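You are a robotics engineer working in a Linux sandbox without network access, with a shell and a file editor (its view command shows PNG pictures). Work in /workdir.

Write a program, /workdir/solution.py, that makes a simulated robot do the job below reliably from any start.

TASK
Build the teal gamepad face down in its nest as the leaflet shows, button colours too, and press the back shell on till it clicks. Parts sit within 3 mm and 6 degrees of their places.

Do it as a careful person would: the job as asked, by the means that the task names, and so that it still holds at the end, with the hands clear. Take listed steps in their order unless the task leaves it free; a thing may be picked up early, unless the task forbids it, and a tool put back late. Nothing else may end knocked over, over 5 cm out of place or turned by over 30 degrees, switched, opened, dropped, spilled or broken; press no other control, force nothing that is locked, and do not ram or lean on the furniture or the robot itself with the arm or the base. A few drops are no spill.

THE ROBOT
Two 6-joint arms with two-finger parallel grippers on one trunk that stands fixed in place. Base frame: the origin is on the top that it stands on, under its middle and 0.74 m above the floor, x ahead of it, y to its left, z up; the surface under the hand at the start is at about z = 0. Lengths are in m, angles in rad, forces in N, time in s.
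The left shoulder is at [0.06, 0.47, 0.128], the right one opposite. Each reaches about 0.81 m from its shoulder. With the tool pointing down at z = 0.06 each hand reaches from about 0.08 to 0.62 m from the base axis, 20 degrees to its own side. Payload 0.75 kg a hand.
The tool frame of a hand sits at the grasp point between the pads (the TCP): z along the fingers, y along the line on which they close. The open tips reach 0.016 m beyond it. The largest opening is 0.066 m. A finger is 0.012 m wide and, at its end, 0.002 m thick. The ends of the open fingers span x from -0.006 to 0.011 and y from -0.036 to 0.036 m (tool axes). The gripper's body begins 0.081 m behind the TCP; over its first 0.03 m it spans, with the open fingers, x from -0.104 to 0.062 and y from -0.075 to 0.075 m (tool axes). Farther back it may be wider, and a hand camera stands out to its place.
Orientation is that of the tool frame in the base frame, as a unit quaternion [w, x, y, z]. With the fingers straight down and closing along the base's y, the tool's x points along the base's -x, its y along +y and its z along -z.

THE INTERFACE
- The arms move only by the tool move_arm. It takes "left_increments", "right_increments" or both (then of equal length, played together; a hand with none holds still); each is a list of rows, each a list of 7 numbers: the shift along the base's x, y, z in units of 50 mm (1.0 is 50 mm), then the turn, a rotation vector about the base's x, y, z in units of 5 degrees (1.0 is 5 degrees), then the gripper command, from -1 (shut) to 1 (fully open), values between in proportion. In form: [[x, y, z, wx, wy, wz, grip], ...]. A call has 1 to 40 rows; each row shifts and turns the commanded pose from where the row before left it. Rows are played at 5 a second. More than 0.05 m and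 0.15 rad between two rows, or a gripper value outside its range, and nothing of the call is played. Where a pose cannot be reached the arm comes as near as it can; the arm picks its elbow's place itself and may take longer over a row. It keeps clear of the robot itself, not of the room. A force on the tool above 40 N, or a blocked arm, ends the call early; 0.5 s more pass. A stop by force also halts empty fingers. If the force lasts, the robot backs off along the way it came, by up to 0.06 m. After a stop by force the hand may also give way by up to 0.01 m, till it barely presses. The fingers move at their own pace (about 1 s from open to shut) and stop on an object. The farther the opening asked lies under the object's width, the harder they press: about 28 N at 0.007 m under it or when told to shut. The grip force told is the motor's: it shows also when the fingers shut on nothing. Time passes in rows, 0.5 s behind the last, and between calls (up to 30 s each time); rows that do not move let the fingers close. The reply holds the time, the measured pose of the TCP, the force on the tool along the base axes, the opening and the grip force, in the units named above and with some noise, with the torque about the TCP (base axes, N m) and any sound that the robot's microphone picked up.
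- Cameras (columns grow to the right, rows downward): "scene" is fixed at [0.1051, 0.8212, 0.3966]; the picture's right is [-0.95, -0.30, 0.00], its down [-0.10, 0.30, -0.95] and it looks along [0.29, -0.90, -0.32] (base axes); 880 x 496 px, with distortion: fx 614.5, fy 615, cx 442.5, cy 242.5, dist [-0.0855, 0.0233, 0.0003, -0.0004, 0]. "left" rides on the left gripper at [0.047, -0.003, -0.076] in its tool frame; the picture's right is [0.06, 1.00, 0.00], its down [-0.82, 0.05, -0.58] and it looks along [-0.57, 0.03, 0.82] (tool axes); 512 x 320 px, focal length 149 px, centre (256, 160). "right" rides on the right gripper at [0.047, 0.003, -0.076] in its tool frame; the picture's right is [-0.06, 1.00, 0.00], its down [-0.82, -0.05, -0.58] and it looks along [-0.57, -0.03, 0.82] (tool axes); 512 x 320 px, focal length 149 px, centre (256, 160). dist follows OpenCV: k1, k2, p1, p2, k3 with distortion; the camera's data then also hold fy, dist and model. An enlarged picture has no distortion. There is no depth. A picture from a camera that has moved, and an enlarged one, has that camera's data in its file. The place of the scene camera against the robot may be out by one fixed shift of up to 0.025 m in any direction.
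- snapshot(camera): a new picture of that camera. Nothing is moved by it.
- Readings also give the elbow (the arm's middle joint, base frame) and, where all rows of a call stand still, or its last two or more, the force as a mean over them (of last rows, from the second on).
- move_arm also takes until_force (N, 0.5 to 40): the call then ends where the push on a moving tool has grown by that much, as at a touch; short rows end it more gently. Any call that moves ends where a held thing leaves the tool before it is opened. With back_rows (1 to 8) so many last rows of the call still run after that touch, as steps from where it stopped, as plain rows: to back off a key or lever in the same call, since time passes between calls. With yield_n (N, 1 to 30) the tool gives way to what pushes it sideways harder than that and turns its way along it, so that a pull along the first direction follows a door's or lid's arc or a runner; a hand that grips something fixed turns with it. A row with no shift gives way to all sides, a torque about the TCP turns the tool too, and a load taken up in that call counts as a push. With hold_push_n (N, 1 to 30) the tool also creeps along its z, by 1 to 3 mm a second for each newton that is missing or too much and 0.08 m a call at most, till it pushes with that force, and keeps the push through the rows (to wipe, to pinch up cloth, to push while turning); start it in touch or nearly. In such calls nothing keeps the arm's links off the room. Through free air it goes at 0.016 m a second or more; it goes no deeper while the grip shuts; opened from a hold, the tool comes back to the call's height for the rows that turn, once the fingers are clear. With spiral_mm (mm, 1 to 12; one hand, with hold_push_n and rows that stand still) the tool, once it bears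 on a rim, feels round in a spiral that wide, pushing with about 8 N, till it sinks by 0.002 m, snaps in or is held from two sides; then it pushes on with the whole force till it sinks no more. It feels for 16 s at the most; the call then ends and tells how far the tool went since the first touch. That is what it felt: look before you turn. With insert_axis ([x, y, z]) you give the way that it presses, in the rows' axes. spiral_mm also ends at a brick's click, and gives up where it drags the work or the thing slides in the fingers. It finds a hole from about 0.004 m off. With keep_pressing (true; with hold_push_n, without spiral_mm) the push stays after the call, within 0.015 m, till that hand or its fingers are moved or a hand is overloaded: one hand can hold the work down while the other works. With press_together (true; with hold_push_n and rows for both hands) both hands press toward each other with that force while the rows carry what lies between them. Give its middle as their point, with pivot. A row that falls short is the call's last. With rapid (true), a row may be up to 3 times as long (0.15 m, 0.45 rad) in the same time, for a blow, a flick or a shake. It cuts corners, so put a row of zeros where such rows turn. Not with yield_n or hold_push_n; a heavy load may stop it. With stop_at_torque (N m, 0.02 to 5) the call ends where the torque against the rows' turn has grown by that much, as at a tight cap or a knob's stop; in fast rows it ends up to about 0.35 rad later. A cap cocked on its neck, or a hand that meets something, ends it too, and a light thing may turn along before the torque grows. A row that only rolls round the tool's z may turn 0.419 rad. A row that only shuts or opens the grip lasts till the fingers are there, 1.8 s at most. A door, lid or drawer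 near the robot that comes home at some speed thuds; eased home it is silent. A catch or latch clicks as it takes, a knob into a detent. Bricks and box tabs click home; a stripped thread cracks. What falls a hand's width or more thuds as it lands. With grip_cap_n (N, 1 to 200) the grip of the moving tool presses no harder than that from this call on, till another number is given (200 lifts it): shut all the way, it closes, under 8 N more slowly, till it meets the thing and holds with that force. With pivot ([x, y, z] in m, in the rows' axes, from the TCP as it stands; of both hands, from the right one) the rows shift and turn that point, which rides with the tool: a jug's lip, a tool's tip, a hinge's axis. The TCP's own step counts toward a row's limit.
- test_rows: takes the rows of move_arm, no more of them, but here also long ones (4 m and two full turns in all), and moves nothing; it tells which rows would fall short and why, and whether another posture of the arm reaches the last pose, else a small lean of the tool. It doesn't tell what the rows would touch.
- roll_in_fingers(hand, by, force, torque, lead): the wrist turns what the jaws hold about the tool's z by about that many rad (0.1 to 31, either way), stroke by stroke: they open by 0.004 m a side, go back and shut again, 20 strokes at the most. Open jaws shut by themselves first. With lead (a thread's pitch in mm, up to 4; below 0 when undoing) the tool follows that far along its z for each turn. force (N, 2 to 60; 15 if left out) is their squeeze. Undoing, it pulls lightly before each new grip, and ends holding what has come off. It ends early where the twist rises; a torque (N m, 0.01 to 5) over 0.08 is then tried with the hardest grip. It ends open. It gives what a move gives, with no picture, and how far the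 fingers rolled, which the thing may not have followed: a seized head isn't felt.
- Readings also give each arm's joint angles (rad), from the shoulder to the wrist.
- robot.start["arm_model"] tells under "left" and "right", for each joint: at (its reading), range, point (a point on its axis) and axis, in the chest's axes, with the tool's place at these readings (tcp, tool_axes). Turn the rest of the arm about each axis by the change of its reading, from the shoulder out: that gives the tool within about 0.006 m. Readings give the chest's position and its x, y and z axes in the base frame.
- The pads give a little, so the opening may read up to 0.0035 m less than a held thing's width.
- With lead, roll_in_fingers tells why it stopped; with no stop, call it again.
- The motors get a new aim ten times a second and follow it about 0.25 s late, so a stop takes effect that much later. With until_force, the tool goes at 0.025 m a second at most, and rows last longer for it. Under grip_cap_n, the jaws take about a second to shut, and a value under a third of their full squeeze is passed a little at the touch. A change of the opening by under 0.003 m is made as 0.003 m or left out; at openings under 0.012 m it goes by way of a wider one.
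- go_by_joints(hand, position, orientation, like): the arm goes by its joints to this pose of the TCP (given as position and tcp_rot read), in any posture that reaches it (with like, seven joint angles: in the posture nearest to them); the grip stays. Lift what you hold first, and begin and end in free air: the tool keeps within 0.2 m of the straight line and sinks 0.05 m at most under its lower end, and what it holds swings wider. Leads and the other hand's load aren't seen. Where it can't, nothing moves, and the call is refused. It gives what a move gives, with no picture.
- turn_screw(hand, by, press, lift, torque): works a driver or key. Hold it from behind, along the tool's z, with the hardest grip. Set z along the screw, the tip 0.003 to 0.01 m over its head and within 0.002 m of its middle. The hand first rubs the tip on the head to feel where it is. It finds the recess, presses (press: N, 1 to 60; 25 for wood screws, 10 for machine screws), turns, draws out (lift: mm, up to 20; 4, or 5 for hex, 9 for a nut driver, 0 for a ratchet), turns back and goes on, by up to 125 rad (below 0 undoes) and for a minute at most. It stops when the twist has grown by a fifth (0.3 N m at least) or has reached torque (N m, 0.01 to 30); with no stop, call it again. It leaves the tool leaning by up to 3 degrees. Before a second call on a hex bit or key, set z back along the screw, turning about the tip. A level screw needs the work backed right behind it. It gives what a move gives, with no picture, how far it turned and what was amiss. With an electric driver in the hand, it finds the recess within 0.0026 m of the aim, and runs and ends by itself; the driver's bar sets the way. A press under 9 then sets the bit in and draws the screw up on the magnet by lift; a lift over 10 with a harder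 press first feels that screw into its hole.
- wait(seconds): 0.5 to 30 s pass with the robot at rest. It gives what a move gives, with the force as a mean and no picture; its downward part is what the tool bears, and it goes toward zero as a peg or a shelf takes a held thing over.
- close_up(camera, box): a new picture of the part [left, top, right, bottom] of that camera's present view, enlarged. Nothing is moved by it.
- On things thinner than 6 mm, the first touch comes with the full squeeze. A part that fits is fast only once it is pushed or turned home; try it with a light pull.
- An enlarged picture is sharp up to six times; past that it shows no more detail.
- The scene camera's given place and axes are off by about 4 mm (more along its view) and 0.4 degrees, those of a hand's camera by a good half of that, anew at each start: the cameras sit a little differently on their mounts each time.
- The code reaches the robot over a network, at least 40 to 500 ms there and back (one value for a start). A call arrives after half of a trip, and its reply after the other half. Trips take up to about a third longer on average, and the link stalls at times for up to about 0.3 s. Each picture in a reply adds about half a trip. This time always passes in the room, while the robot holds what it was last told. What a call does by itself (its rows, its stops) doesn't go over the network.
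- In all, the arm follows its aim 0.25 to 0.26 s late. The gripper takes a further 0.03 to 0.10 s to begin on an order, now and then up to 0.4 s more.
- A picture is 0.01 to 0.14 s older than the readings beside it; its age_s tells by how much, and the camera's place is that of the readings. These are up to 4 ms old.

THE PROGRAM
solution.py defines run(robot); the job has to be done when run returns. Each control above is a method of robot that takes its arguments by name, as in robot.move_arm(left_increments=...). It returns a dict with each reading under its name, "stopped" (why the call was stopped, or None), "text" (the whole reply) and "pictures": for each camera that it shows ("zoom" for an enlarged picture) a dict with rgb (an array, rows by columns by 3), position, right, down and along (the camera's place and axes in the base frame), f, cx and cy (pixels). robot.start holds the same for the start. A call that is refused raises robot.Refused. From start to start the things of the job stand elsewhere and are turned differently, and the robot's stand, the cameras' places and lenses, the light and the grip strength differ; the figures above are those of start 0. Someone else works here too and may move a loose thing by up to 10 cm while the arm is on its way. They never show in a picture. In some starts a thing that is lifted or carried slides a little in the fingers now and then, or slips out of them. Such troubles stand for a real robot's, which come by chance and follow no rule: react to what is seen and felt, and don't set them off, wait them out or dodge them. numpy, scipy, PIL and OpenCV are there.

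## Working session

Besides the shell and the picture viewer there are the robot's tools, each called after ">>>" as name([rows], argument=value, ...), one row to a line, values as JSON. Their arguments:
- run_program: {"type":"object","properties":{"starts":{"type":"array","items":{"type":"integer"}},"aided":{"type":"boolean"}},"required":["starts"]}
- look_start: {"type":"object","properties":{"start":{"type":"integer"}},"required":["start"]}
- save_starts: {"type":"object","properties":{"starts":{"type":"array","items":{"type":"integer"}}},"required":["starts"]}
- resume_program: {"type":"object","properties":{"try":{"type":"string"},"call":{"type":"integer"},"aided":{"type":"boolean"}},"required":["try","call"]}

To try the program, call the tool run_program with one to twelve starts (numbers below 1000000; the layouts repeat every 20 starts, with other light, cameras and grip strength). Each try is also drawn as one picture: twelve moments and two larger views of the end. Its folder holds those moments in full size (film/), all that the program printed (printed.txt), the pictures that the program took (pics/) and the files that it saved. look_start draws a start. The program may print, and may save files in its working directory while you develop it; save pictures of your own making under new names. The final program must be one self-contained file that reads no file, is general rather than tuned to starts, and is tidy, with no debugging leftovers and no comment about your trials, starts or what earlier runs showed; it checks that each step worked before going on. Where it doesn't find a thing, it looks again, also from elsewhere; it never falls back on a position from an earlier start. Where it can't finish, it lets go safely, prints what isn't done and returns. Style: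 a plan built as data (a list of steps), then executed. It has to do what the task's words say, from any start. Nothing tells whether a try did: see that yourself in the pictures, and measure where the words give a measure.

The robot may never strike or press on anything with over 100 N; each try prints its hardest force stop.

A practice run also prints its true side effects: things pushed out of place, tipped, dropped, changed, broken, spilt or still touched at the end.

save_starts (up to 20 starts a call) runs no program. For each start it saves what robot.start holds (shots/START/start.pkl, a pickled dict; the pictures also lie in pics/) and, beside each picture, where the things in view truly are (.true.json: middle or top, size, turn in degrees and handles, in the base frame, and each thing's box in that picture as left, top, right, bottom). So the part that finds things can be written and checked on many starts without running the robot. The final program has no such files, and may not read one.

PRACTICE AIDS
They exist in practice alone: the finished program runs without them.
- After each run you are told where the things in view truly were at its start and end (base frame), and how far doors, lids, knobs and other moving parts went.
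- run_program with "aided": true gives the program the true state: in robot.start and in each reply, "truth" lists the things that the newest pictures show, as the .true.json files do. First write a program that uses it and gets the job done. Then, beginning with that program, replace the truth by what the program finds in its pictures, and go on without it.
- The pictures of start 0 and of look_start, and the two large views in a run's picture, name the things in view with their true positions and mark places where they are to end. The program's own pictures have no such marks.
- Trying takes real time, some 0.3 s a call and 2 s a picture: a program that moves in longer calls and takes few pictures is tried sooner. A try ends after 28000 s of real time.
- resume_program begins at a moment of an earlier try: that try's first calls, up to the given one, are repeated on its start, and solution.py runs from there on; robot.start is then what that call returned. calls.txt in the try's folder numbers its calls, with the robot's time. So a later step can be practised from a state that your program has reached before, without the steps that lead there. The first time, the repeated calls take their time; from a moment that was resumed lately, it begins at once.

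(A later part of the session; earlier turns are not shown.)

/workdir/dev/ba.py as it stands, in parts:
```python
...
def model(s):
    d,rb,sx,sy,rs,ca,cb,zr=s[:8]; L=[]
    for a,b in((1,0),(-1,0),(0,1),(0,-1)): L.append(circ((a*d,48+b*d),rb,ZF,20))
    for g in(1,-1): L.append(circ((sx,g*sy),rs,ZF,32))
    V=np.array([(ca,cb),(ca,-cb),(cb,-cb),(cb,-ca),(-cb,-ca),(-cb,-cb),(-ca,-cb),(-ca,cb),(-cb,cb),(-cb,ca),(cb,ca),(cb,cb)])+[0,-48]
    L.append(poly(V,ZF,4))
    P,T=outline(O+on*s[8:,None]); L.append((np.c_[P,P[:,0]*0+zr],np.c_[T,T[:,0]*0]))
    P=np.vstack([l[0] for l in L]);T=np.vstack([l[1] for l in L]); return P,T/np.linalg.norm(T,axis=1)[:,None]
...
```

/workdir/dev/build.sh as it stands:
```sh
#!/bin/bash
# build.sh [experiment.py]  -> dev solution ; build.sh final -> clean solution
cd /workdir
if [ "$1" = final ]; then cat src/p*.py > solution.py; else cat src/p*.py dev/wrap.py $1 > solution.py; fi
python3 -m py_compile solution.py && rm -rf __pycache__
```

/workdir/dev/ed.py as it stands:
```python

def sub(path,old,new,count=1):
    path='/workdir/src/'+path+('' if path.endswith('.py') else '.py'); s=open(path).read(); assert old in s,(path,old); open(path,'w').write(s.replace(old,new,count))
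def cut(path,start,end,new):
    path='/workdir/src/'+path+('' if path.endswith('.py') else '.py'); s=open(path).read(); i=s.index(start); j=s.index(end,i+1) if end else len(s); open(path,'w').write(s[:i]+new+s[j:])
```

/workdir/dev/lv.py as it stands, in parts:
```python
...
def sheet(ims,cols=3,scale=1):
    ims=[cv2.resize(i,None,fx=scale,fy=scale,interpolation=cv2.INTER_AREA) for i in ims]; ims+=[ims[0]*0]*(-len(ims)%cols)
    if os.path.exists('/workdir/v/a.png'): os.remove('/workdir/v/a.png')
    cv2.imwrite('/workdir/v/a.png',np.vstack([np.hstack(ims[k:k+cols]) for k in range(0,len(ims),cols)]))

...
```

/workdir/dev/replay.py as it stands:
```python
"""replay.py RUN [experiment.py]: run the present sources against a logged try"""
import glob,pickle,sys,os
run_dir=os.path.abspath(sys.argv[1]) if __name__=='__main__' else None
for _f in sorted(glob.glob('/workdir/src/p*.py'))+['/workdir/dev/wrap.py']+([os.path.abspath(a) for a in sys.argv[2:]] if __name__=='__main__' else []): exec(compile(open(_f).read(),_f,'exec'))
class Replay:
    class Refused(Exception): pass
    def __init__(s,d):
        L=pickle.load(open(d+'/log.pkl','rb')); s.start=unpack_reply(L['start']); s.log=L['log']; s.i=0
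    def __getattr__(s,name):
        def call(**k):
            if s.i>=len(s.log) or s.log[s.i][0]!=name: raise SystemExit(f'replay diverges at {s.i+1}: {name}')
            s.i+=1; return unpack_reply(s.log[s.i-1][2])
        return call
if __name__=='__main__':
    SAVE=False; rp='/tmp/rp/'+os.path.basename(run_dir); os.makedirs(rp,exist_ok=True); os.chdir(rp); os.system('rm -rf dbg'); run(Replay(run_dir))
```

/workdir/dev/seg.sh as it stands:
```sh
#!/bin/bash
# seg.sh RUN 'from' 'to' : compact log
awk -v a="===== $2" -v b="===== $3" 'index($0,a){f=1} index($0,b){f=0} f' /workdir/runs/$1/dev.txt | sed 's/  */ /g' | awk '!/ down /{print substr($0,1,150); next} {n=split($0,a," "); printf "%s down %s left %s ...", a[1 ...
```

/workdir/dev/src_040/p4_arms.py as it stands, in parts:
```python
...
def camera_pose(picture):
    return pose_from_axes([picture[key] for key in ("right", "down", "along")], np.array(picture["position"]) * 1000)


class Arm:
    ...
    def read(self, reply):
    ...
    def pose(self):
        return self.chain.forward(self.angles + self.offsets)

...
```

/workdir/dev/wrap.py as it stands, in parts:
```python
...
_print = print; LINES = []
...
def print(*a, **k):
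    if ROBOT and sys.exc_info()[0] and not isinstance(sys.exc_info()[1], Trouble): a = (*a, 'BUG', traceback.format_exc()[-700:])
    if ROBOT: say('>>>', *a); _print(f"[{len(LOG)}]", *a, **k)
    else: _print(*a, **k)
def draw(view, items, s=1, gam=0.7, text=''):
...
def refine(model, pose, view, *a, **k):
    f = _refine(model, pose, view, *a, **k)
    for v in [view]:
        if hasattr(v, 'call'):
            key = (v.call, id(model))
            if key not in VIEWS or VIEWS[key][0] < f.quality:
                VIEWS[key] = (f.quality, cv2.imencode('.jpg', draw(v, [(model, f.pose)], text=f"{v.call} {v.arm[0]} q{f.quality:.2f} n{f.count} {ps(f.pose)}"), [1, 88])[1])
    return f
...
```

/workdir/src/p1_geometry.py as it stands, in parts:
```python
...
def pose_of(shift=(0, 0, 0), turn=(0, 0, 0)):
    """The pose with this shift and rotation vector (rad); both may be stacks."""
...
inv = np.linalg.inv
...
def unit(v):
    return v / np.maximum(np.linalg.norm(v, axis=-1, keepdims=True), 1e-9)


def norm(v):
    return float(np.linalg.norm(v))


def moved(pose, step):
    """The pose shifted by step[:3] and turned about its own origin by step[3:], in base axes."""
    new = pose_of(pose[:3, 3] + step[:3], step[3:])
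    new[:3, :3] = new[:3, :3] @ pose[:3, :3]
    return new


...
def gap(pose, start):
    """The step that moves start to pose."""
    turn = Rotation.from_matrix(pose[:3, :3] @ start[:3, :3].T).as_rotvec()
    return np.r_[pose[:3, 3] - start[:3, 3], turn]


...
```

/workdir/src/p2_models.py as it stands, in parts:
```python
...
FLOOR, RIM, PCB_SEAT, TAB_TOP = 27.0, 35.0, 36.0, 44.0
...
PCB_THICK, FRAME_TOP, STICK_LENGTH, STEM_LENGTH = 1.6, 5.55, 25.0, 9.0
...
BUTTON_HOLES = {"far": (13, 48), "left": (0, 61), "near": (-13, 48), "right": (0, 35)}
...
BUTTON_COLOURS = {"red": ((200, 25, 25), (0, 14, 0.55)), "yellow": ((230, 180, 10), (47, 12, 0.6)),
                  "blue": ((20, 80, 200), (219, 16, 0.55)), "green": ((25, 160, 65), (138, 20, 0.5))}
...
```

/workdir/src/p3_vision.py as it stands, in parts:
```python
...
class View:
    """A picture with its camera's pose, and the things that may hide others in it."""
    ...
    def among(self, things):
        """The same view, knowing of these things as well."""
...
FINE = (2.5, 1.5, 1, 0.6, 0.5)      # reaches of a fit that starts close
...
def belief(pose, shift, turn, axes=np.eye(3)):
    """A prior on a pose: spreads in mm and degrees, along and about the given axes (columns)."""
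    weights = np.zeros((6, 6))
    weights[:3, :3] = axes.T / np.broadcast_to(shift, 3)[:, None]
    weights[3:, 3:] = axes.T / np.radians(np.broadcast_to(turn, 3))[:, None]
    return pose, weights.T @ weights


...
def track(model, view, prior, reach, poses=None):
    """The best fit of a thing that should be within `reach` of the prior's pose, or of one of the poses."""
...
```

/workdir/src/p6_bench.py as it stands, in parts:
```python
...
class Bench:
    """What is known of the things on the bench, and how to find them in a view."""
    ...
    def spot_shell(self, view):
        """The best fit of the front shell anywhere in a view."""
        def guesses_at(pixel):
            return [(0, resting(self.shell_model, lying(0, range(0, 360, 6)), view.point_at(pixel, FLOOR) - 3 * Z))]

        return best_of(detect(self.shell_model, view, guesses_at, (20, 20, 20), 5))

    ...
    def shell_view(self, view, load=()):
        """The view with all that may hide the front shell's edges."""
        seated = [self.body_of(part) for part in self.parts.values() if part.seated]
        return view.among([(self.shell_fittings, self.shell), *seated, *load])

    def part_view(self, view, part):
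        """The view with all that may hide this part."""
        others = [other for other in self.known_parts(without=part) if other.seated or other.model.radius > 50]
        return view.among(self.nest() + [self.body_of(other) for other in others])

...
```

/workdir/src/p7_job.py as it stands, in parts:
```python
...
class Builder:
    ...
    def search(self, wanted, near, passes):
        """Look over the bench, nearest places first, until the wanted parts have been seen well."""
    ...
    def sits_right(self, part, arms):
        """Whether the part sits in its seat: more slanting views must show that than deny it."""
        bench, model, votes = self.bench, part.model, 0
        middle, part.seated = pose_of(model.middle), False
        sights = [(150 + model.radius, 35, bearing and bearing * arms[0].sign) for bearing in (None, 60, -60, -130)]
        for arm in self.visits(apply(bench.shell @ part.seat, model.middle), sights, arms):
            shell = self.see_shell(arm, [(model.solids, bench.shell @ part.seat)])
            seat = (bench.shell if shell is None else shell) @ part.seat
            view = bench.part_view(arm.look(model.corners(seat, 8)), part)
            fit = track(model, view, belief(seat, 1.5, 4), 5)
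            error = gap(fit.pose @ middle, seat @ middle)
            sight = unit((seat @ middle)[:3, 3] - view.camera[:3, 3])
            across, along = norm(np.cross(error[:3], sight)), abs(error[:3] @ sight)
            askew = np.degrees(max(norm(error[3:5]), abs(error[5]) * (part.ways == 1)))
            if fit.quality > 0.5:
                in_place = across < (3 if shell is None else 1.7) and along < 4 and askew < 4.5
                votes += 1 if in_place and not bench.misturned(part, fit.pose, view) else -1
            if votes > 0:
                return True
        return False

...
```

View /workdir/runs/041_start8844/film.png

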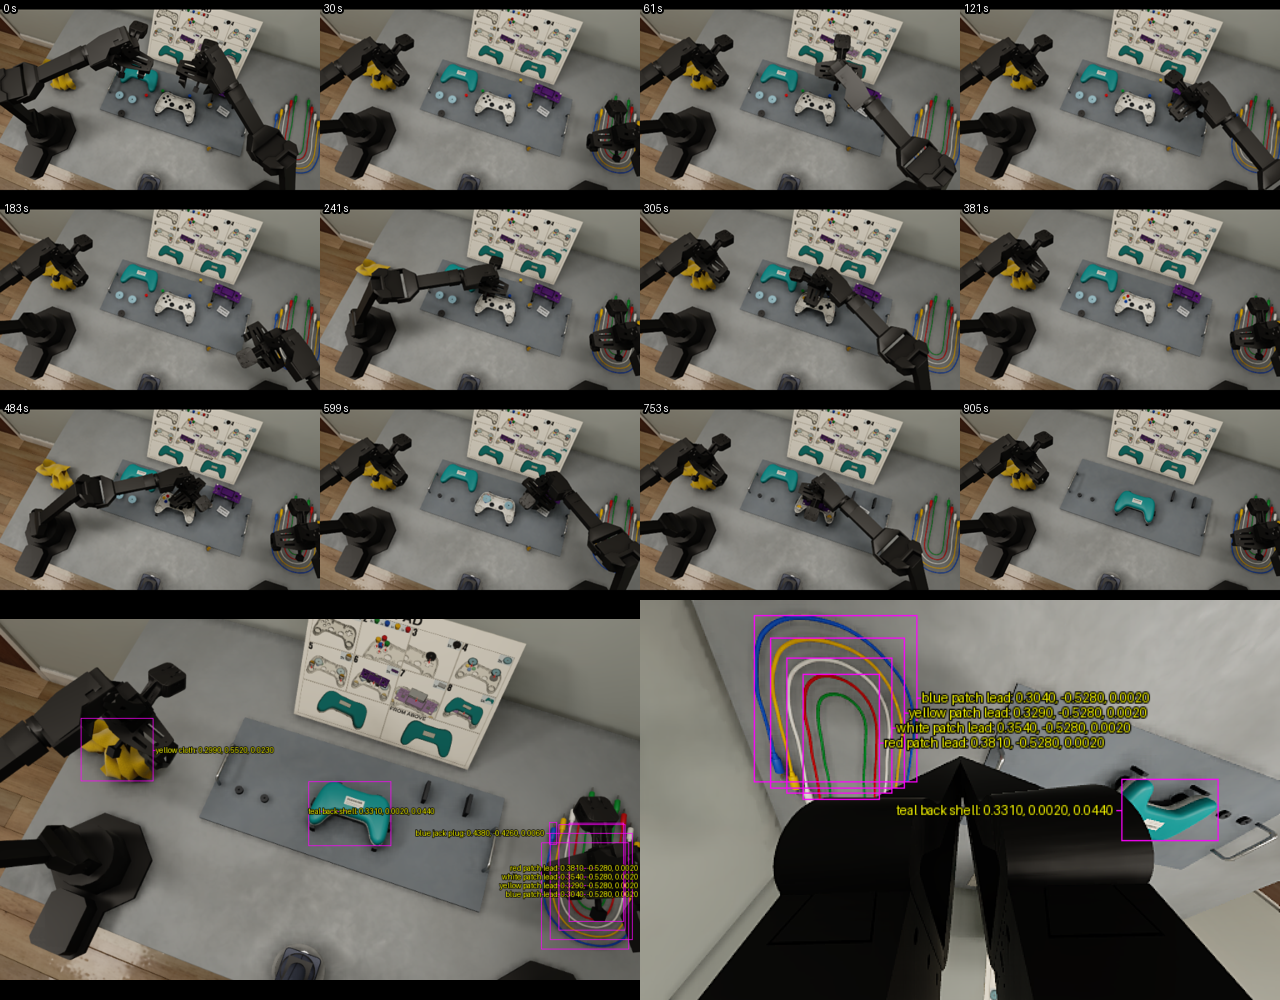

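```bash
cd /workdir; python3 - <<'E'
import cv2,numpy as np
d='runs/041_start8844/pics/'
ims=[]
for n in (441,442,458,460,475,476):
    im=cv2.imread(f'{d}{n}_zoom.png'); im=cv2.resize(im,(768,480),interpolation=cv2.INTER_CUBIC); cv2.putText(im,str(n),(5,20),0,0.7,(0,255,255),2); ims.append(im)
cv2.imwrite('v/a.png',np.vstack([np.hstack(ims[i:i+2]) for i in (0,2,4)]))
E
```

```text
(no output)
```

View /workdir/v/a.png

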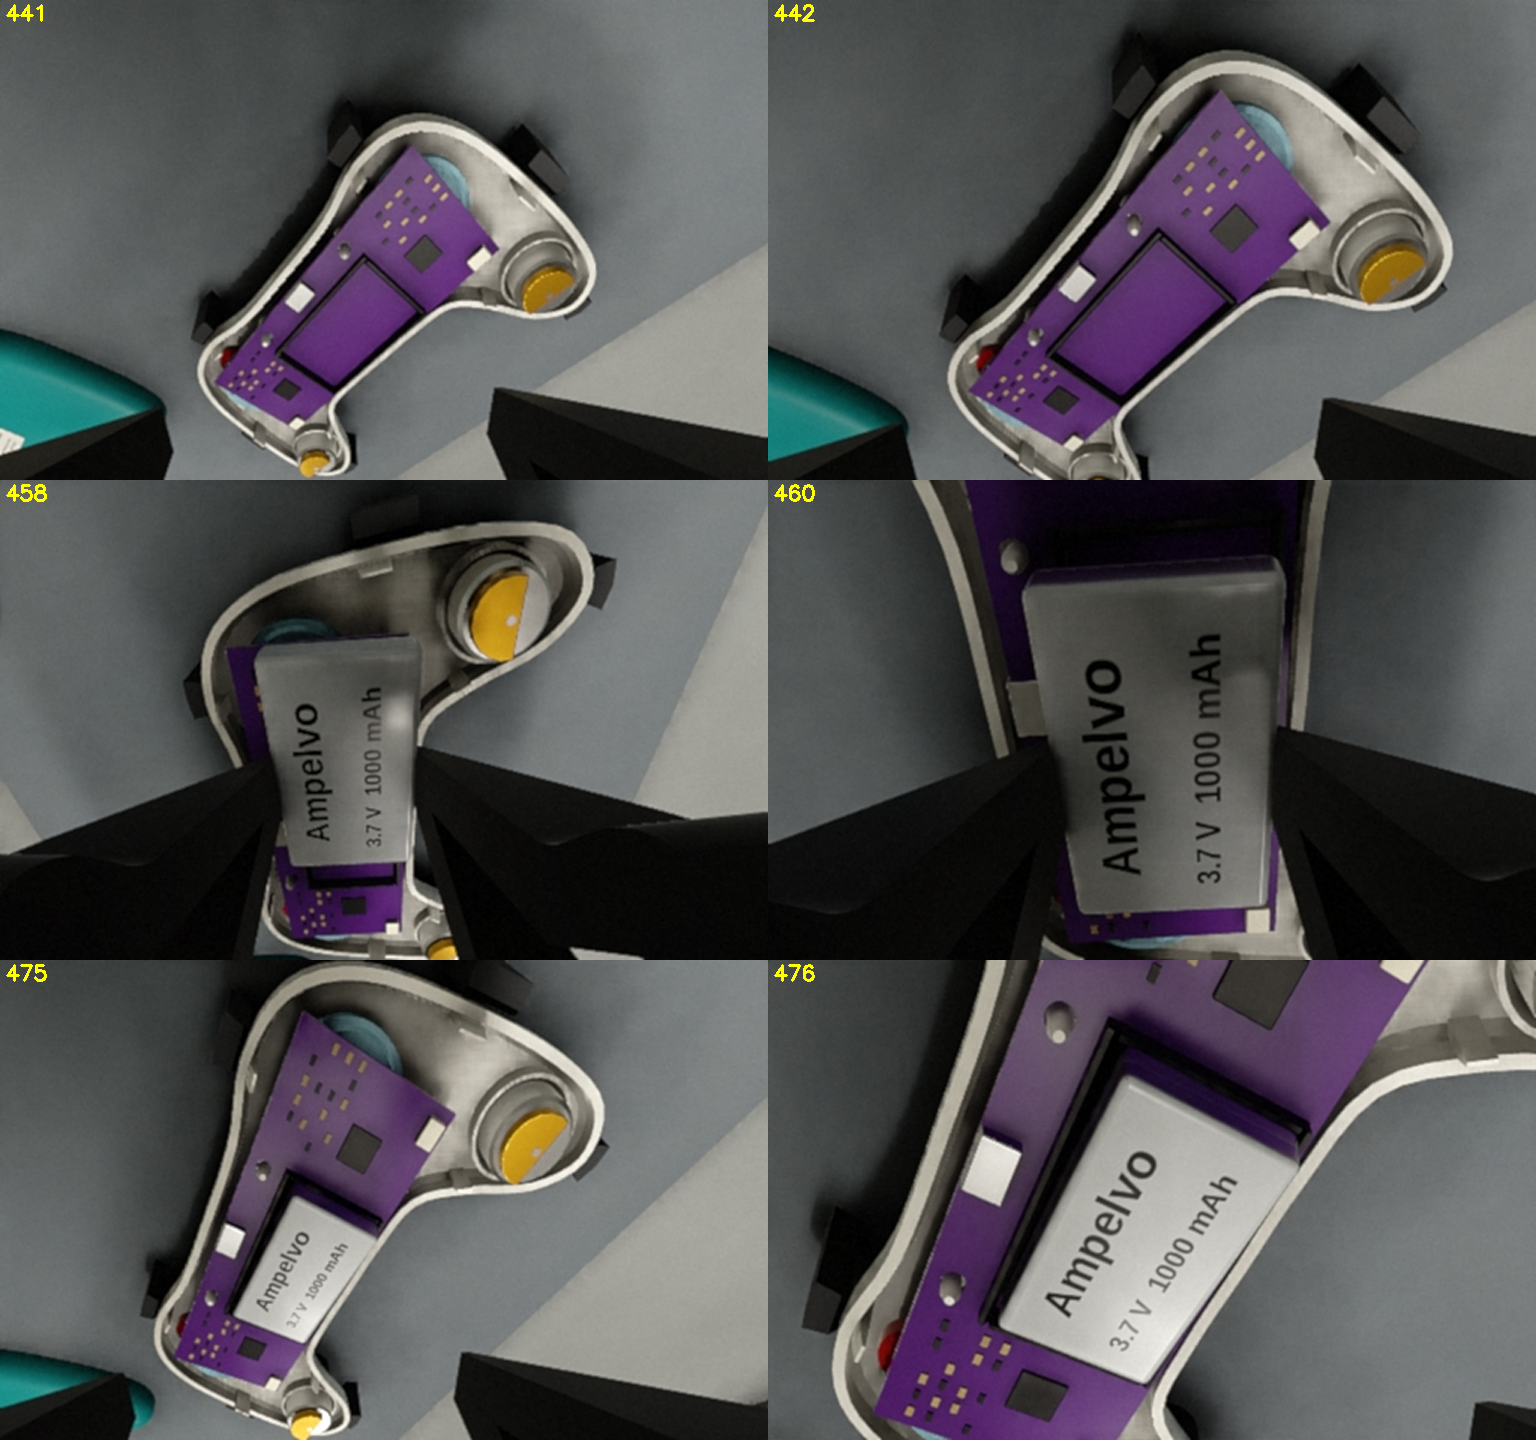

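```bash
cd /workdir/dev; cat lv.py; cat > t32.py <<'E'
import re,glob,numpy as np,collections
rows=collections.defaultdict(list)
for f in sorted(glob.glob('/workdir/runs/0[1-4]*/dev.txt')):
    run=f.split('/')[-2]
    if int(run[:3])<15: continue
    step=None; plan=None
    for l in open(f):
        m=re.search(r'===== (.*)',l)
        if m: step=m.group(1).strip()
        if ' plan ' in l: plan=l.split('] ',1)[1].strip()
        m=re.search(r'\[ *(\d+) +\d+s\] +sits_right q([\d.]+) n(\d+) \[(.*?)\] across ([\d.]+) along (-?[\d.]+)',l)
        if m: rows[step].append((run,int(m.group(1)),float(m.group(2)),int(m.group(3)),np.array(m.group(4).split(),float),float(m.group(5)),float(m.group(6)),plan))
for s in ('battery','main board','back shell'):
    r=[x for x in rows[s] if x[2]>0.5]
    t=np.array([np.hypot(*x[4][3:5]) for x in r]); al=np.array([x[6] for x in r]); ac=np.array([x[5] for x in r])
    print(s,len(r),'tilt pct',np.percentile(t,[50,75,90,95,99]).round(1),'along',np.percentile(al,[2,10,50,90,98]).round(1),'across',np.percentile(ac,[50,90,98]).round(1))
    for x in r:
        if np.hypot(*x[4][3:5])>2 or abs(x[6])>2.2: print('   ',x[0],x[1],x[2],x[3],x[4],x[5],x[6],x[7][:60])
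E
python3 t32.py
```

```text
from replay import *
from replay import _print
sys.path.insert(0,'/workdir')
_L={}
def log(run):
    if run not in _L: _L.clear(); _L[run]=pickle.load(open(f'/workdir/runs/{run}/log.pkl','rb'))['log']
    return _L[run]
def pic(run,c): return unpack_reply(log(run)[c-1][2])['pictures']['zoom']
def kept(run,test=lambda k:True):
    for k in pickle.load(open(f'/workdir/runs/{run}/keep.pkl','rb')):
        if test(k): yield k,View(pic(run,k['call']),k['camera'],k['balance'],[(fingers_model(round(k['opening'])).solids,k['hand'])])
def sheet(ims,cols=3,scale=1):
    ims=[cv2.resize(i,None,fx=scale,fy=scale,interpolation=cv2.INTER_AREA) for i in ims]; ims+=[ims[0]*0]*(-len(ims)%cols)
    if os.path.exists('/workdir/v/a.png'): os.remove('/workdir/v/a.png')
    cv2.imwrite('/workdir/v/a.png',np.vstack([np.hstack(ims[k:k+cols]) for k in range(0,len(ims),cols)]))

_K={}
def looks(run):
    if run not in _K: _K[run]={k['call']:k for k in pickle.load(open(f'/workdir/runs/{run}/looks.pkl','rb'))}
    return _K[run]
_B=[]
def state(run,c):
    """bench and view as they were at call c"""
    k=looks(run)[c]
    if not _B: _B.append(Bench())
    B=_B[0]; B.shell=k['shell']; B.leaflet=k['leaflet']
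    for n,(pose,score,seated,seat) in k['parts'].items():
        p=B.parts[n]; p.pose,p.score,p.seated,p.seat=pose,score,seated,seat
    return B,View(pic(run,c),k['camera'],k['balance'],[(fingers_model(round(k['opening'])).solids,k['hand'])])
def builder(run,c):
    class R: start=unpack_reply(pickle.load(open(f'/workdir/runs/{run}/log.pkl','rb'))['start'])
    b=Builder(R); B,v=state(run,c); b.bench=B
    for k in sorted(looks(run)):
        if k<=c:
            L=looks(run)[k]; a=[a for a in b.arms if a.side==L['arm']][0]
            a.offsets,a.mount,a.angles,a.opening,a.grip=L['offsets'],L['mount'],L['angles'],L['opening'],L['grip']
    return b,v
battery 49 tilt pct [0.5 0.9 2.6 4.2 5.6] along [-1.7 -1.1 -0.3  1.4  2. ] across [0.5 1.4 3. ]
    029_start210 59 0.93 179 [ 0.   0.3 -0.8  0.8 -2.7 -0.9] 0.2 0.8 plan right final c1.9 w30 o42.0 pick az 89 lean -26 put az 9
    034_start307 631 0.93 149 [-0.5  0.9  0.9 -2.2  0.4 -0. ] 0.9 -1.1 plan right final c0.8 w50 o62.0 pick az 71 lean -5 put az 0 
    040_start1076 504 0.74 185 [ 2.5  0.3  1.9 -0.9 -3.5 -0.5] 2.9 -0.5 plan right final c0.7 w50 o62.0 pick az 1 lean -0 put az 1 l
    040_start1076 507 0.72 167 [ 3.7 -1.1 -0.7 -2.2 -4.  -1.1] 3.0 2.0 plan right final c0.7 w50 o62.0 pick az 1 lean -0 put az 1 l
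    040_start1076 510 0.86 155 [ 4.   1.4 -0.9  2.6 -4.2  1.1] 3.2 2.3 plan right final c0.7 w50 o62.0 pick az 1 lean -0 put az 1 l
    040_start1076 513 0.85 210 [ 2.8 -0.1  0.9  0.6 -6.2 -0.2] 2.0 -1.5 plan right final c0.7 w50 o62.0 pick az 1 lean -0 put az 1 l
    040_start1083 407 0.82 210 [-0.3 -0.1 -0.5 -1.5  2.1  0.7] 0.2 0.5 plan right final c1.1 w50 o62.0 pick az -16 lean -0 put az -
main board 51 tilt pct [0.3 0.4 0.5 0.8 2.3] along [-0.7 -0.6  0.   1.   1.2] across [0.4 0.8 0.8]
    034_start307 593 0.99 243 [-0.2  0.8  0.2 -1.8 -2.8 -0.2] 0.6 0.1 plan right final c2.3 w34.8 o46.8 pick az 93 lean -33 put az
back shell 44 tilt pct [0.4 0.5 0.6 0.7 3. ] along [-1.3 -0.9 -0.4  0.1  0.2] across [0.8 1.8 2.2]
    034_start307 680 0.79 179 [-0.7 -0.   1.4 -2.  -3.   0. ] 0.8 -1.5 plan left final c1.7 w58.3 o66.0 pick az -90 lean -10 put az
    034_start314 601 0.93 144 [ 0.6  1.1  0.2  2.1 -0.  -0.1] 0.9 -0.7 plan left final c1.3 w58.3 o66.0 pick az -90 lean -10 put az
```

```bash
cd /workdir/dev; cat replay.py | head -60; cat ../runs/041_start8844/pics/476_zoom.json; ls ../runs/041_start10266/pics | tail -44 | grep png | tr '\n' ' '
```

```text
"""replay.py RUN [experiment.py]: run the present sources against a logged try"""
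import glob,pickle,sys,os
run_dir=os.path.abspath(sys.argv[1]) if __name__=='__main__' else None
for _f in sorted(glob.glob('/workdir/src/p*.py'))+['/workdir/dev/wrap.py']+([os.path.abspath(a) for a in sys.argv[2:]] if __name__=='__main__' else []): exec(compile(open(_f).read(),_f,'exec'))
class Replay:
    class Refused(Exception): pass
    def __init__(s,d):
        L=pickle.load(open(d+'/log.pkl','rb')); s.start=unpack_reply(L['start']); s.log=L['log']; s.i=0
    def __getattr__(s,name):
        def call(**k):
            if s.i>=len(s.log) or s.log[s.i][0]!=name: raise SystemExit(f'replay diverges at {s.i+1}: {name}')
            s.i+=1; return unpack_reply(s.log[s.i-1][2])
        return call
if __name__=='__main__':
    SAVE=False; rp='/tmp/rp/'+os.path.basename(run_dir); os.makedirs(rp,exist_ok=True); os.chdir(rp); os.system('rm -rf dbg'); run(Replay(run_dir))
{"position": [0.3873, -0.0838, 0.1954], "right": [-0.8884, -0.4591, -0.0113], "down": [-0.2996, 0.5608, 0.7718], "along": [-0.348, 0.689, -0.6357], "f": 670.4, "cx": 231.1, "cy": 466.1, "age_s": 0.024}500_zoom.png 501_zoom.png 504_zoom.png 505_zoom.png 507_zoom.png 509_zoom.png 511_zoom.png 513_zoom.png 516_zoom.png 530_zoom.png 531_zoom.png 541_zoom.png 542_zoom.png 553_zoom.png 554_zoom.png 556_zoom.png 560_zoom.png 571_zoom.png 574_zoom.png 587_zoom.png 590_zoom.png 605_zoom.png 
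```

```bash
cd /workdir/dev; cat > t33.py <<'E'
from lv import *
from replay import _print
import json
np.set_printoptions(precision=1,suppress=True,linewidth=150)
def V(run,n):
    p=json.load(open(f'/workdir/runs/{run}/pics/{n}_zoom.json')); p['rgb']=cv2.imread(f'/workdir/runs/{run}/pics/{n}_zoom.png')[...,::-1].copy()
    return View(p,camera_pose(p),np.ones(3),[])
if __name__=='__main__':
    run='041_start8844'
    B=Bench(); v=V(run,475); f=B.spot_shell(v); B.shell=f.pose
    for k,(h,c) in enumerate(zip(BUTTON_HOLES,BUTTON_COLOURS)): B.parts[c+' button'].seat=pose_of((*BUTTON_HOLES[h],FLOOR-STEM_LENGTH))
    part=B.parts['battery']; model=part.model
    for p in B.parts.values():
        if p is part: break
        p.seated=True; p.pose=B.shell@p.seat
    B.shell=pose_of((353,2,0)); 
    f=track(B.shell_model,B.shell_view(v,[(model.solids,B.shell@part.seat)]),belief(B.shell,10,4),25); B.shell=f.pose
    f=track(B.shell_model,B.shell_view(v,[(model.solids,B.shell@part.seat)]),belief(B.shell,10,4),8); B.shell=f.pose
    _print(f.quality,f.count,gap(f.pose,pose_of((353,2,0)))*[1,1,1,57,57,57])
    v2=B.part_view(V(run,476),part); seat=B.shell@part.seat; middle=pose_of(model.middle)
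    mb=B.parts['main board']
    g=track(mb.model,V(run,476).among([(model.solids,seat)]),belief(B.shell@mb.seat,1.5,1),5)
    _print('board',g.quality,gap(g.pose,B.shell@mb.seat)*[1,1,1,57,57,57])
    fit=track(model,v2,belief(seat,1.5,4),5); e=gap(fit.pose@middle,seat@middle)
    sight=unit((seat@middle)[:3,3]-v2.camera[:3,3])
    _print(fit.quality,fit.count,e*[1,1,1,57,57,57],norm(np.cross(e[:3],sight)),e[:3]@sight)
    fits=[fit]
    for name,step in (('y-',[0,-1.9,2,-4.5,0,0]),('y+',[0,1.9,2,4.5,0,0]),('x-',[-1.9,0,2,0,7.6,0]),('x+',[1.9,0,2,0,-7.6,0]),('0',[0]*6)):
        p=moved(seat@middle,np.array(step)*[1,1,1,1/57.3,1/57.3,1/57.3])@inv(middle)
        g=refine(model,p,v2,FINE[2:],belief(p,0.7,0.7)); _print(name,round(g.quality,2),g.count,gap(g.pose@middle,seat@middle)*[1,1,1,57,57,57]); fits.append(g)
    sheet([draw(v2,[(model,g)]) for g in fits],3)
E
grep -n "def draw" -A22 wrap.py; python3 t33.py
```

```text
37:def draw(view, items, s=1, gam=0.7, text=''):
38-    im = (255*np.clip(view.rgb[..., ::-1]/255, 0, 1)**gam).astype(np.uint8); im = cv2.resize(im, None, fx=s, fy=s, interpolation=cv2.INTER_CUBIC)
39-    for model, pose in items:
40-        if isinstance(model, list):
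41-            for so in model:
42-                h = cv2.convexHull(np.round(np.clip(view.project(apply(pose, so.points))*s-0.5, -4000, 4000)*8).astype(np.int32)); cv2.polylines(im, [h], True, (0, 200, 255), 1, cv2.LINE_AA, 3)
43-            continue
44-        e, a = visible_edges(model, pose, view)
45-        if len(e) == 0: continue
46-        sc = view.scale_at(apply(pose, model.middle))
47-        n, t, st, _ = match_edges(e, a, pose, view, max(2, .4*sc)); uv = view.project(apply(pose, e['at'])); miss = abs(((t-uv)*n).sum(1))
48-        for p, m, w in zip(uv, miss, st): cv2.circle(im, tuple(np.round((p*s-0.5)*8).astype(int)), 6, (0, 255, 0) if m < max(.8, .2*sc) and w > 0.3 else (255, 0, 255), -1, cv2.LINE_AA, 3)
49-    cv2.putText(im, text, (3, 14), 0, 0.45, (0, 255, 255), 1)
50-    return im
51-_look = Arm.look
52-VIEWS = {}; LOOKS = []
53-def look(self, *a, **k):
54-    v = _look(self, *a, **k); v.call = len(LOG); v.arm = self.side; v.angles = self.angles
55-    B = BUILDER.bench
56-    LOOKS.append(dict(call=v.call, who=who(), arm=self.side, camera=v.camera, hand=self.pose, opening=self.opening, balance=self.balance, shell=B.shell, leaflet=B.leaflet,
57-                      offsets=self.offsets, mount=self.mount, angles=self.angles, grip=self.grip,
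58-                      parts={n: (p.pose, p.score, p.seated, p.seat) for n, p in B.parts.items()}))
59-    return v
0.4288133521074195 182 [  4.6 -12.1   0.7  -2.2   1.6   0.4]
board 0.3209565833938561 [-0.3 -1.8 -0.7 -0.1  0.2  0.8]
0.6576381623050807 179 [-1.7 -2.1 -0.4  3.8 -2.1 -1.5] 2.6829282617056474 -0.19411697277819684
y- 0.47 206 [ 0.1 -1.5  2.1 -4.8 -0.6 -0.3]
y+ 0.26 171 [-0.4  1.1  2.1  4.7 -0.   0.4]
x- 0.34 168 [-1.2 -0.2  1.2  0.   7.6  0. ]
x+ 0.47 210 [ 2.  -0.5  2.1 -0.2 -7.1 -0.3]
0 0.33 184 [-0.1 -0.1 -0.5 -0.   0.1 -0.6]Traceback (most recent call last):
    m, n = a.shape[-2:]
    ^^^^
ValueError: not enough values to unpack (expected 2, got 0)

During handling of the above exception, another exception occurred:

Traceback (most recent call last):
  File "/workdir/dev/t33.py", line 31, in <module>
    sheet([draw(v2,[(model,g)]) for g in fits],3)
           ~~~~^^^^^^^^^^^^^^^^
  File "/workdir/dev/wrap.py", line 44, in draw
    e, a = visible_edges(model, pose, view)
           ~~~~~~~~~~~~~^^^^^^^^^^^^^^^^^^^
  File "/workdir/src/p3_vision.py", line 143, in visible_edges
    sight = apply(inv(pose), view.camera[:3, 3]) - edges["at"]
                  ~~~^^^^^^
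numpy.linalg.LinAlgError: 0-dimensional array given. Array must be at least two-dimensional
```

```bash
cd /workdir/dev; python3 - <<'E'
s=open('t33.py').read()
s=s.replace("""    B.shell=pose_of((353,2,0)); 
    f=track(B.shell_model,B.shell_view(v,[(model.solids,B.shell@part.seat)]),belief(B.shell,10,4),25); B.shell=f.pose
    f=track(B.shell_model,B.shell_view(v,[(model.solids,B.shell@part.seat)]),belief(B.shell,10,4),8); B.shell=f.pose
""","""    _print('spot',f.quality,f.count,gap(f.pose,pose_of((353,2,0)))*[1,1,1,57,57,57])
    best=[]
    for s0 in [f.pose]+[moved(pose_of((357,-10,z)),np.r_[0,0,0,a,b,0]/57) for z in (-8,0,8) for a in (-3,0,3) for b in (-3,0,3)]:
        B.shell=s0; vv=B.shell_view(v,[(model.solids,B.shell@part.seat)])
        best.append(refine(B.shell_model,s0,vv,(8,6,4,*FINE),belief(s0,20,6)))
    f=max(best,key=lambda f:f.quality); B.shell=f.pose
    f=track(B.shell_model,B.shell_view(v,[(model.solids,B.shell@part.seat)]),belief(B.shell,10,4),8); B.shell=f.pose
""").replace("[(model,g)]","[(model,g.pose)]")
open('t33.py','w').write(s)
E
python3 t33.py
```

```text
spot 0.09732399108277189 375 [-109.1  -48.5    2.3   -1.    -1.4  103.5]
0.9696969696969697 198 [  7.2 -12.7  -6.5  -3.7  -3.1   1.1]
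board 0.7008856525367881 [-0.2 -0.3 -0.8  0.1  0.2  0.3]
0.9344262295081968 183 [-0.5 -1.7  0.4 -3.4  1.1 -0.6] 1.5567045546970095 -0.9507326110355924
y- 0.88 210 [-0.3 -2.2  1.5 -4.3  0.3 -0.4]
y+ 0.48 210 [-0.2  1.9  2.   4.   0.2 -1.3]
x- 0.34 169 [-2.  -0.2  2.   0.2  7.4  0.7]
x+ 0.45 210 [ 1.4 -0.2  2.3  0.4 -7.6  0.6]
0 0.63 210 [-0.4  0.1  0.5 -0.3  0.4 -1.1]
```

View /workdir/v/a.png

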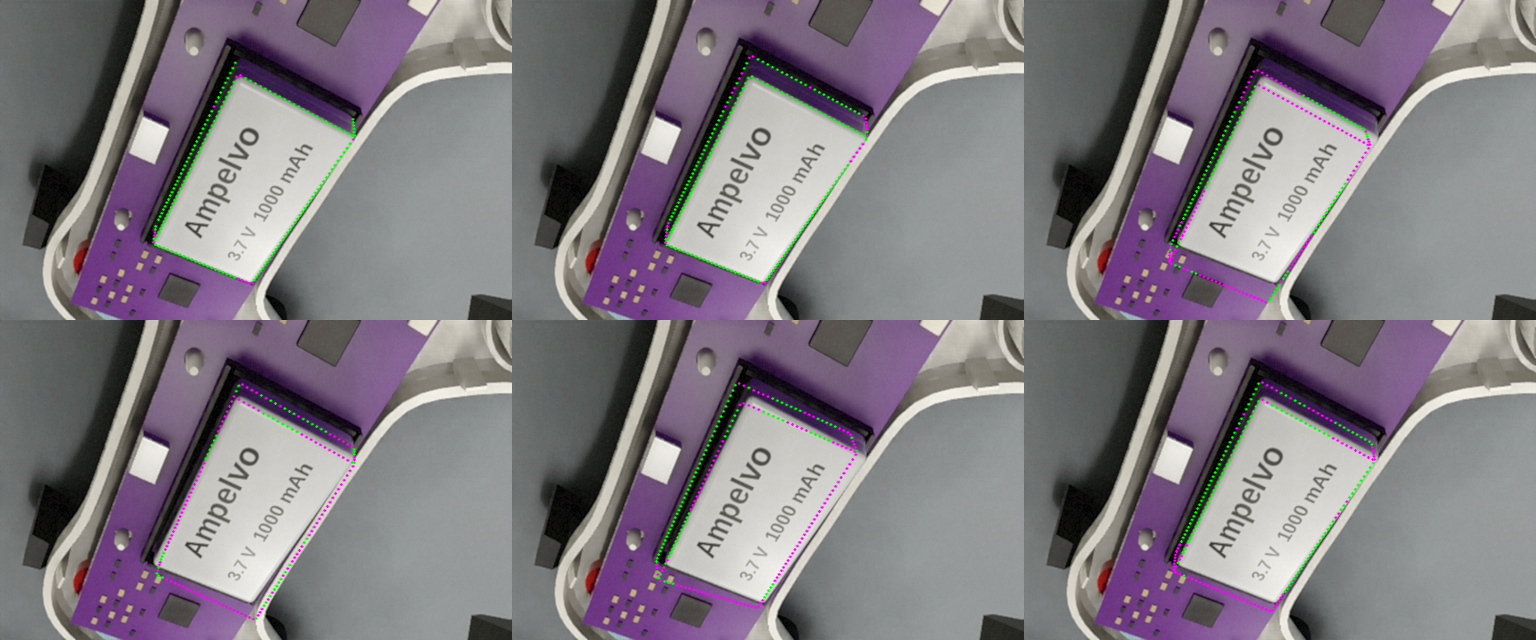

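```bash
cd /workdir/dev; cat > sh.py <<'E'
"""sh.py RUN first last cols width : sheet of a final run's own pictures"""
import sys,glob,cv2,numpy as np,os
run,a,b,cols,w=sys.argv[1],*map(int,sys.argv[2:6])
ims=[]
for f in sorted(glob.glob(f'/workdir/runs/{run}/pics/*_zoom.png'),key=lambda f:int(os.path.basename(f).split('_')[0])):
    n=int(os.path.basename(f).split('_')[0])
    if a<=n<=b:
        im=cv2.imread(f); im=(255*(im/255)**0.7).astype(np.uint8); im=cv2.resize(im,(w,w*5//8),interpolation=cv2.INTER_AREA); cv2.putText(im,str(n),(3,14),0,0.5,(0,255,255),1); ims.append(im)
ims+=[ims[0]*0]*(-len(ims)%cols)
cv2.imwrite('/workdir/v/a.png',np.vstack([np.hstack(ims[k:k+cols]) for k in range(0,len(ims),cols)]))
E
python3 sh.py 041_start11347 230 450 8 190
```

```text
(no output)
```

View /workdir/v/a.png

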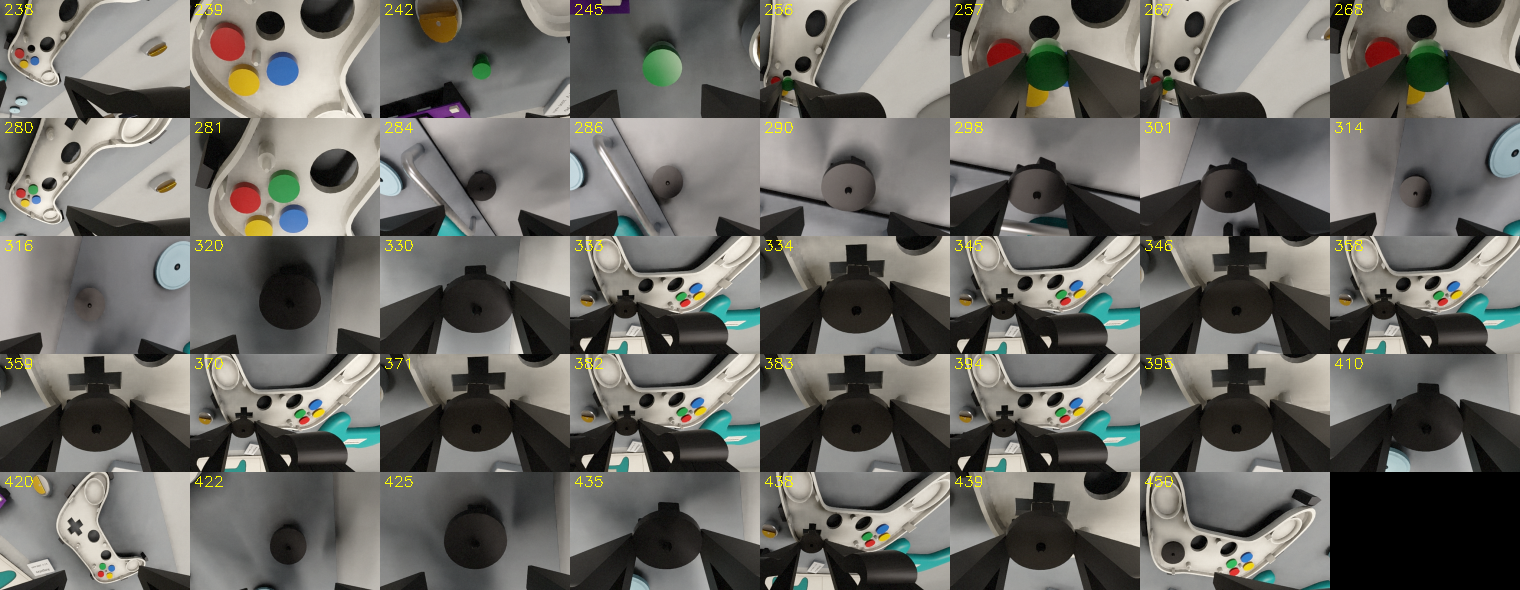

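```bash
cd /workdir/dev; python3 sh.py 041_start13509 215 420 8 190; cp ../v/a.png ../v/b.png; python3 - <<'E'
import cv2,numpy as np
d='/workdir/runs/041_start11347/pics/'
ims=[]
for n in (330,334,346,359,435,439):
    im=cv2.imread(f'{d}{n}_zoom.png'); im=(255*(im/255)**0.5).astype(np.uint8); cv2.putText(im,str(n),(5,20),0,0.7,(0,255,255),2); ims.append(im)
cv2.imwrite('/workdir/v/a.png',np.vstack([np.hstack(ims[i:i+3]) for i in (0,3)]))
E
grep -h "insert" -B1 ../runs/040_*/dev.txt | head -0; for r in ../runs/040_*; do echo $r; ./seg.sh $(basename $r) cross 'left pad' | grep -c "down insert"; done | paste - -
```

```text
../runs/040_start1006	1
../runs/040_start1033	2
../runs/040_start1049	2
../runs/040_start1061	1
../runs/040_start1076	1
../runs/040_start1078	1
../runs/040_start1083	1
../runs/040_start1092	1
../runs/040_start1096	1
../runs/040_start303	1
```

View /workdir/v/a.png

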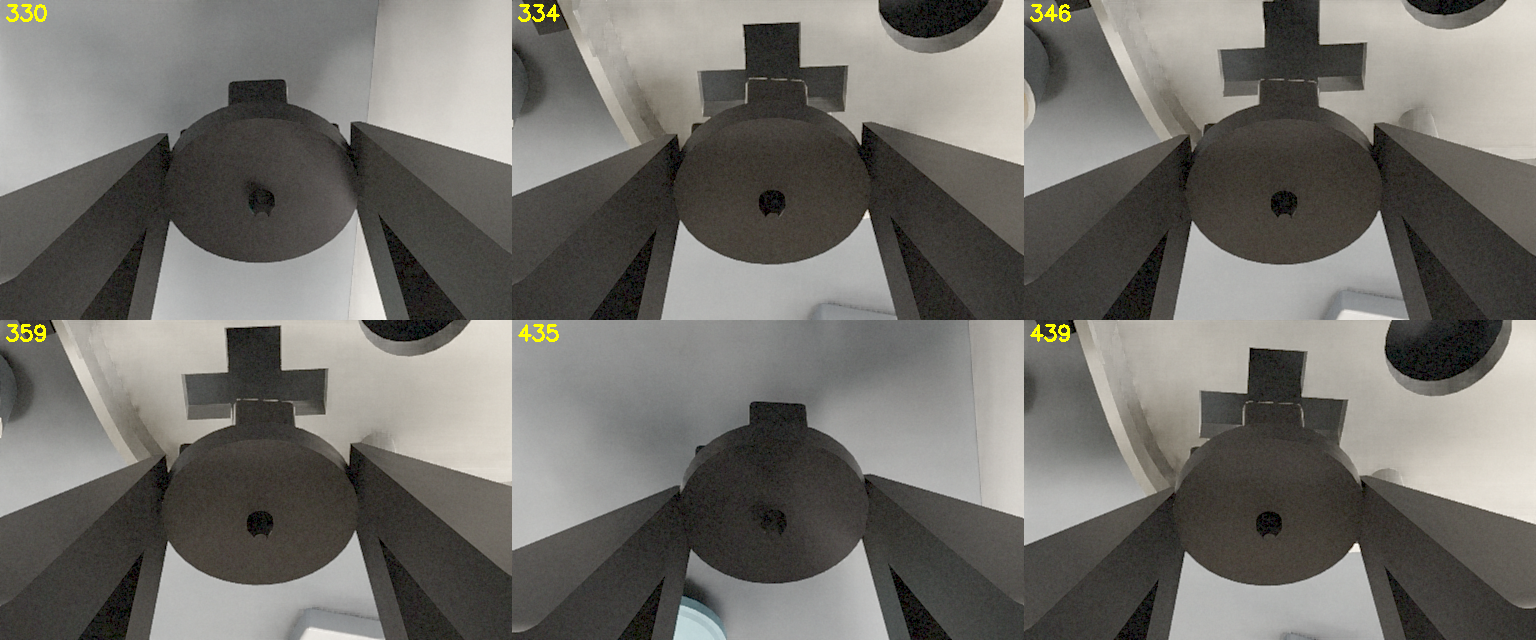

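View /workdir/v/b.png

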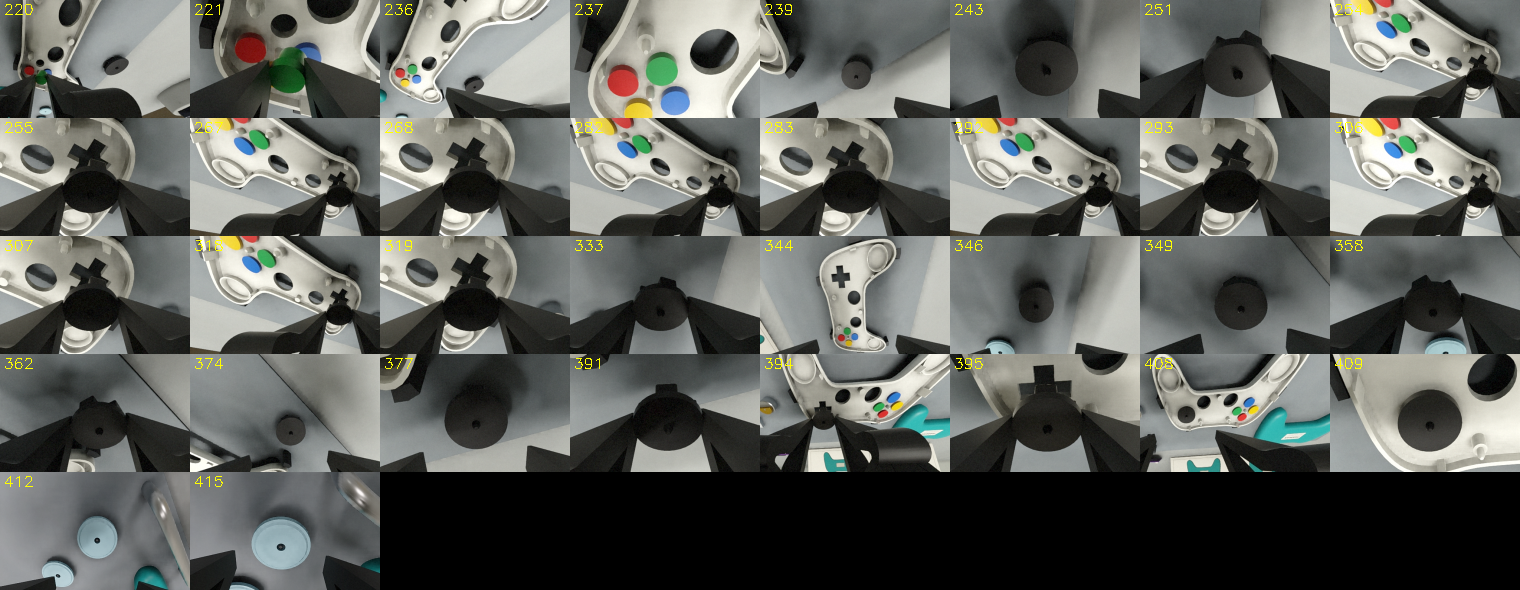

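```bash
cd /workdir/dev; cp -r ../src src_041; python3 sh.py 041_start10266 460 575 8 190; cat > e_tmp.py <<'E'
from ed import *
sub('p7_job',"""                in_place = across < (3 if shell is None else 1.7) and along < 4 and askew < 4.5
""","""                in_place = across < (3 if shell is None else 1.7) and along < 4 and askew < most_askew
""")
sub('p7_job',"""        sights = [(150 + model.radius, 35, bearing""","""        most_askew = 4.5 if model.radius < 25 else 2.2      # a wide part leans only a little when it rests on a rim
        sights = [(150 + model.radius, 35, bearing""")
E
python3 e_tmp.py; grep -n "askew\|sits_right" wrap.py; ./build.sh
```

```text
95:def who(): return next((fr.function for fr in inspect.stack(0)[2:9] if fr.function in ('search', 'find_shell', 'pick', 'approach', 'measure_load', 'see_shell', 'sits_right', 'confirm', 'insert', 'set_down', 'press_home')), '')
117:    if w == 'sits_right':
```

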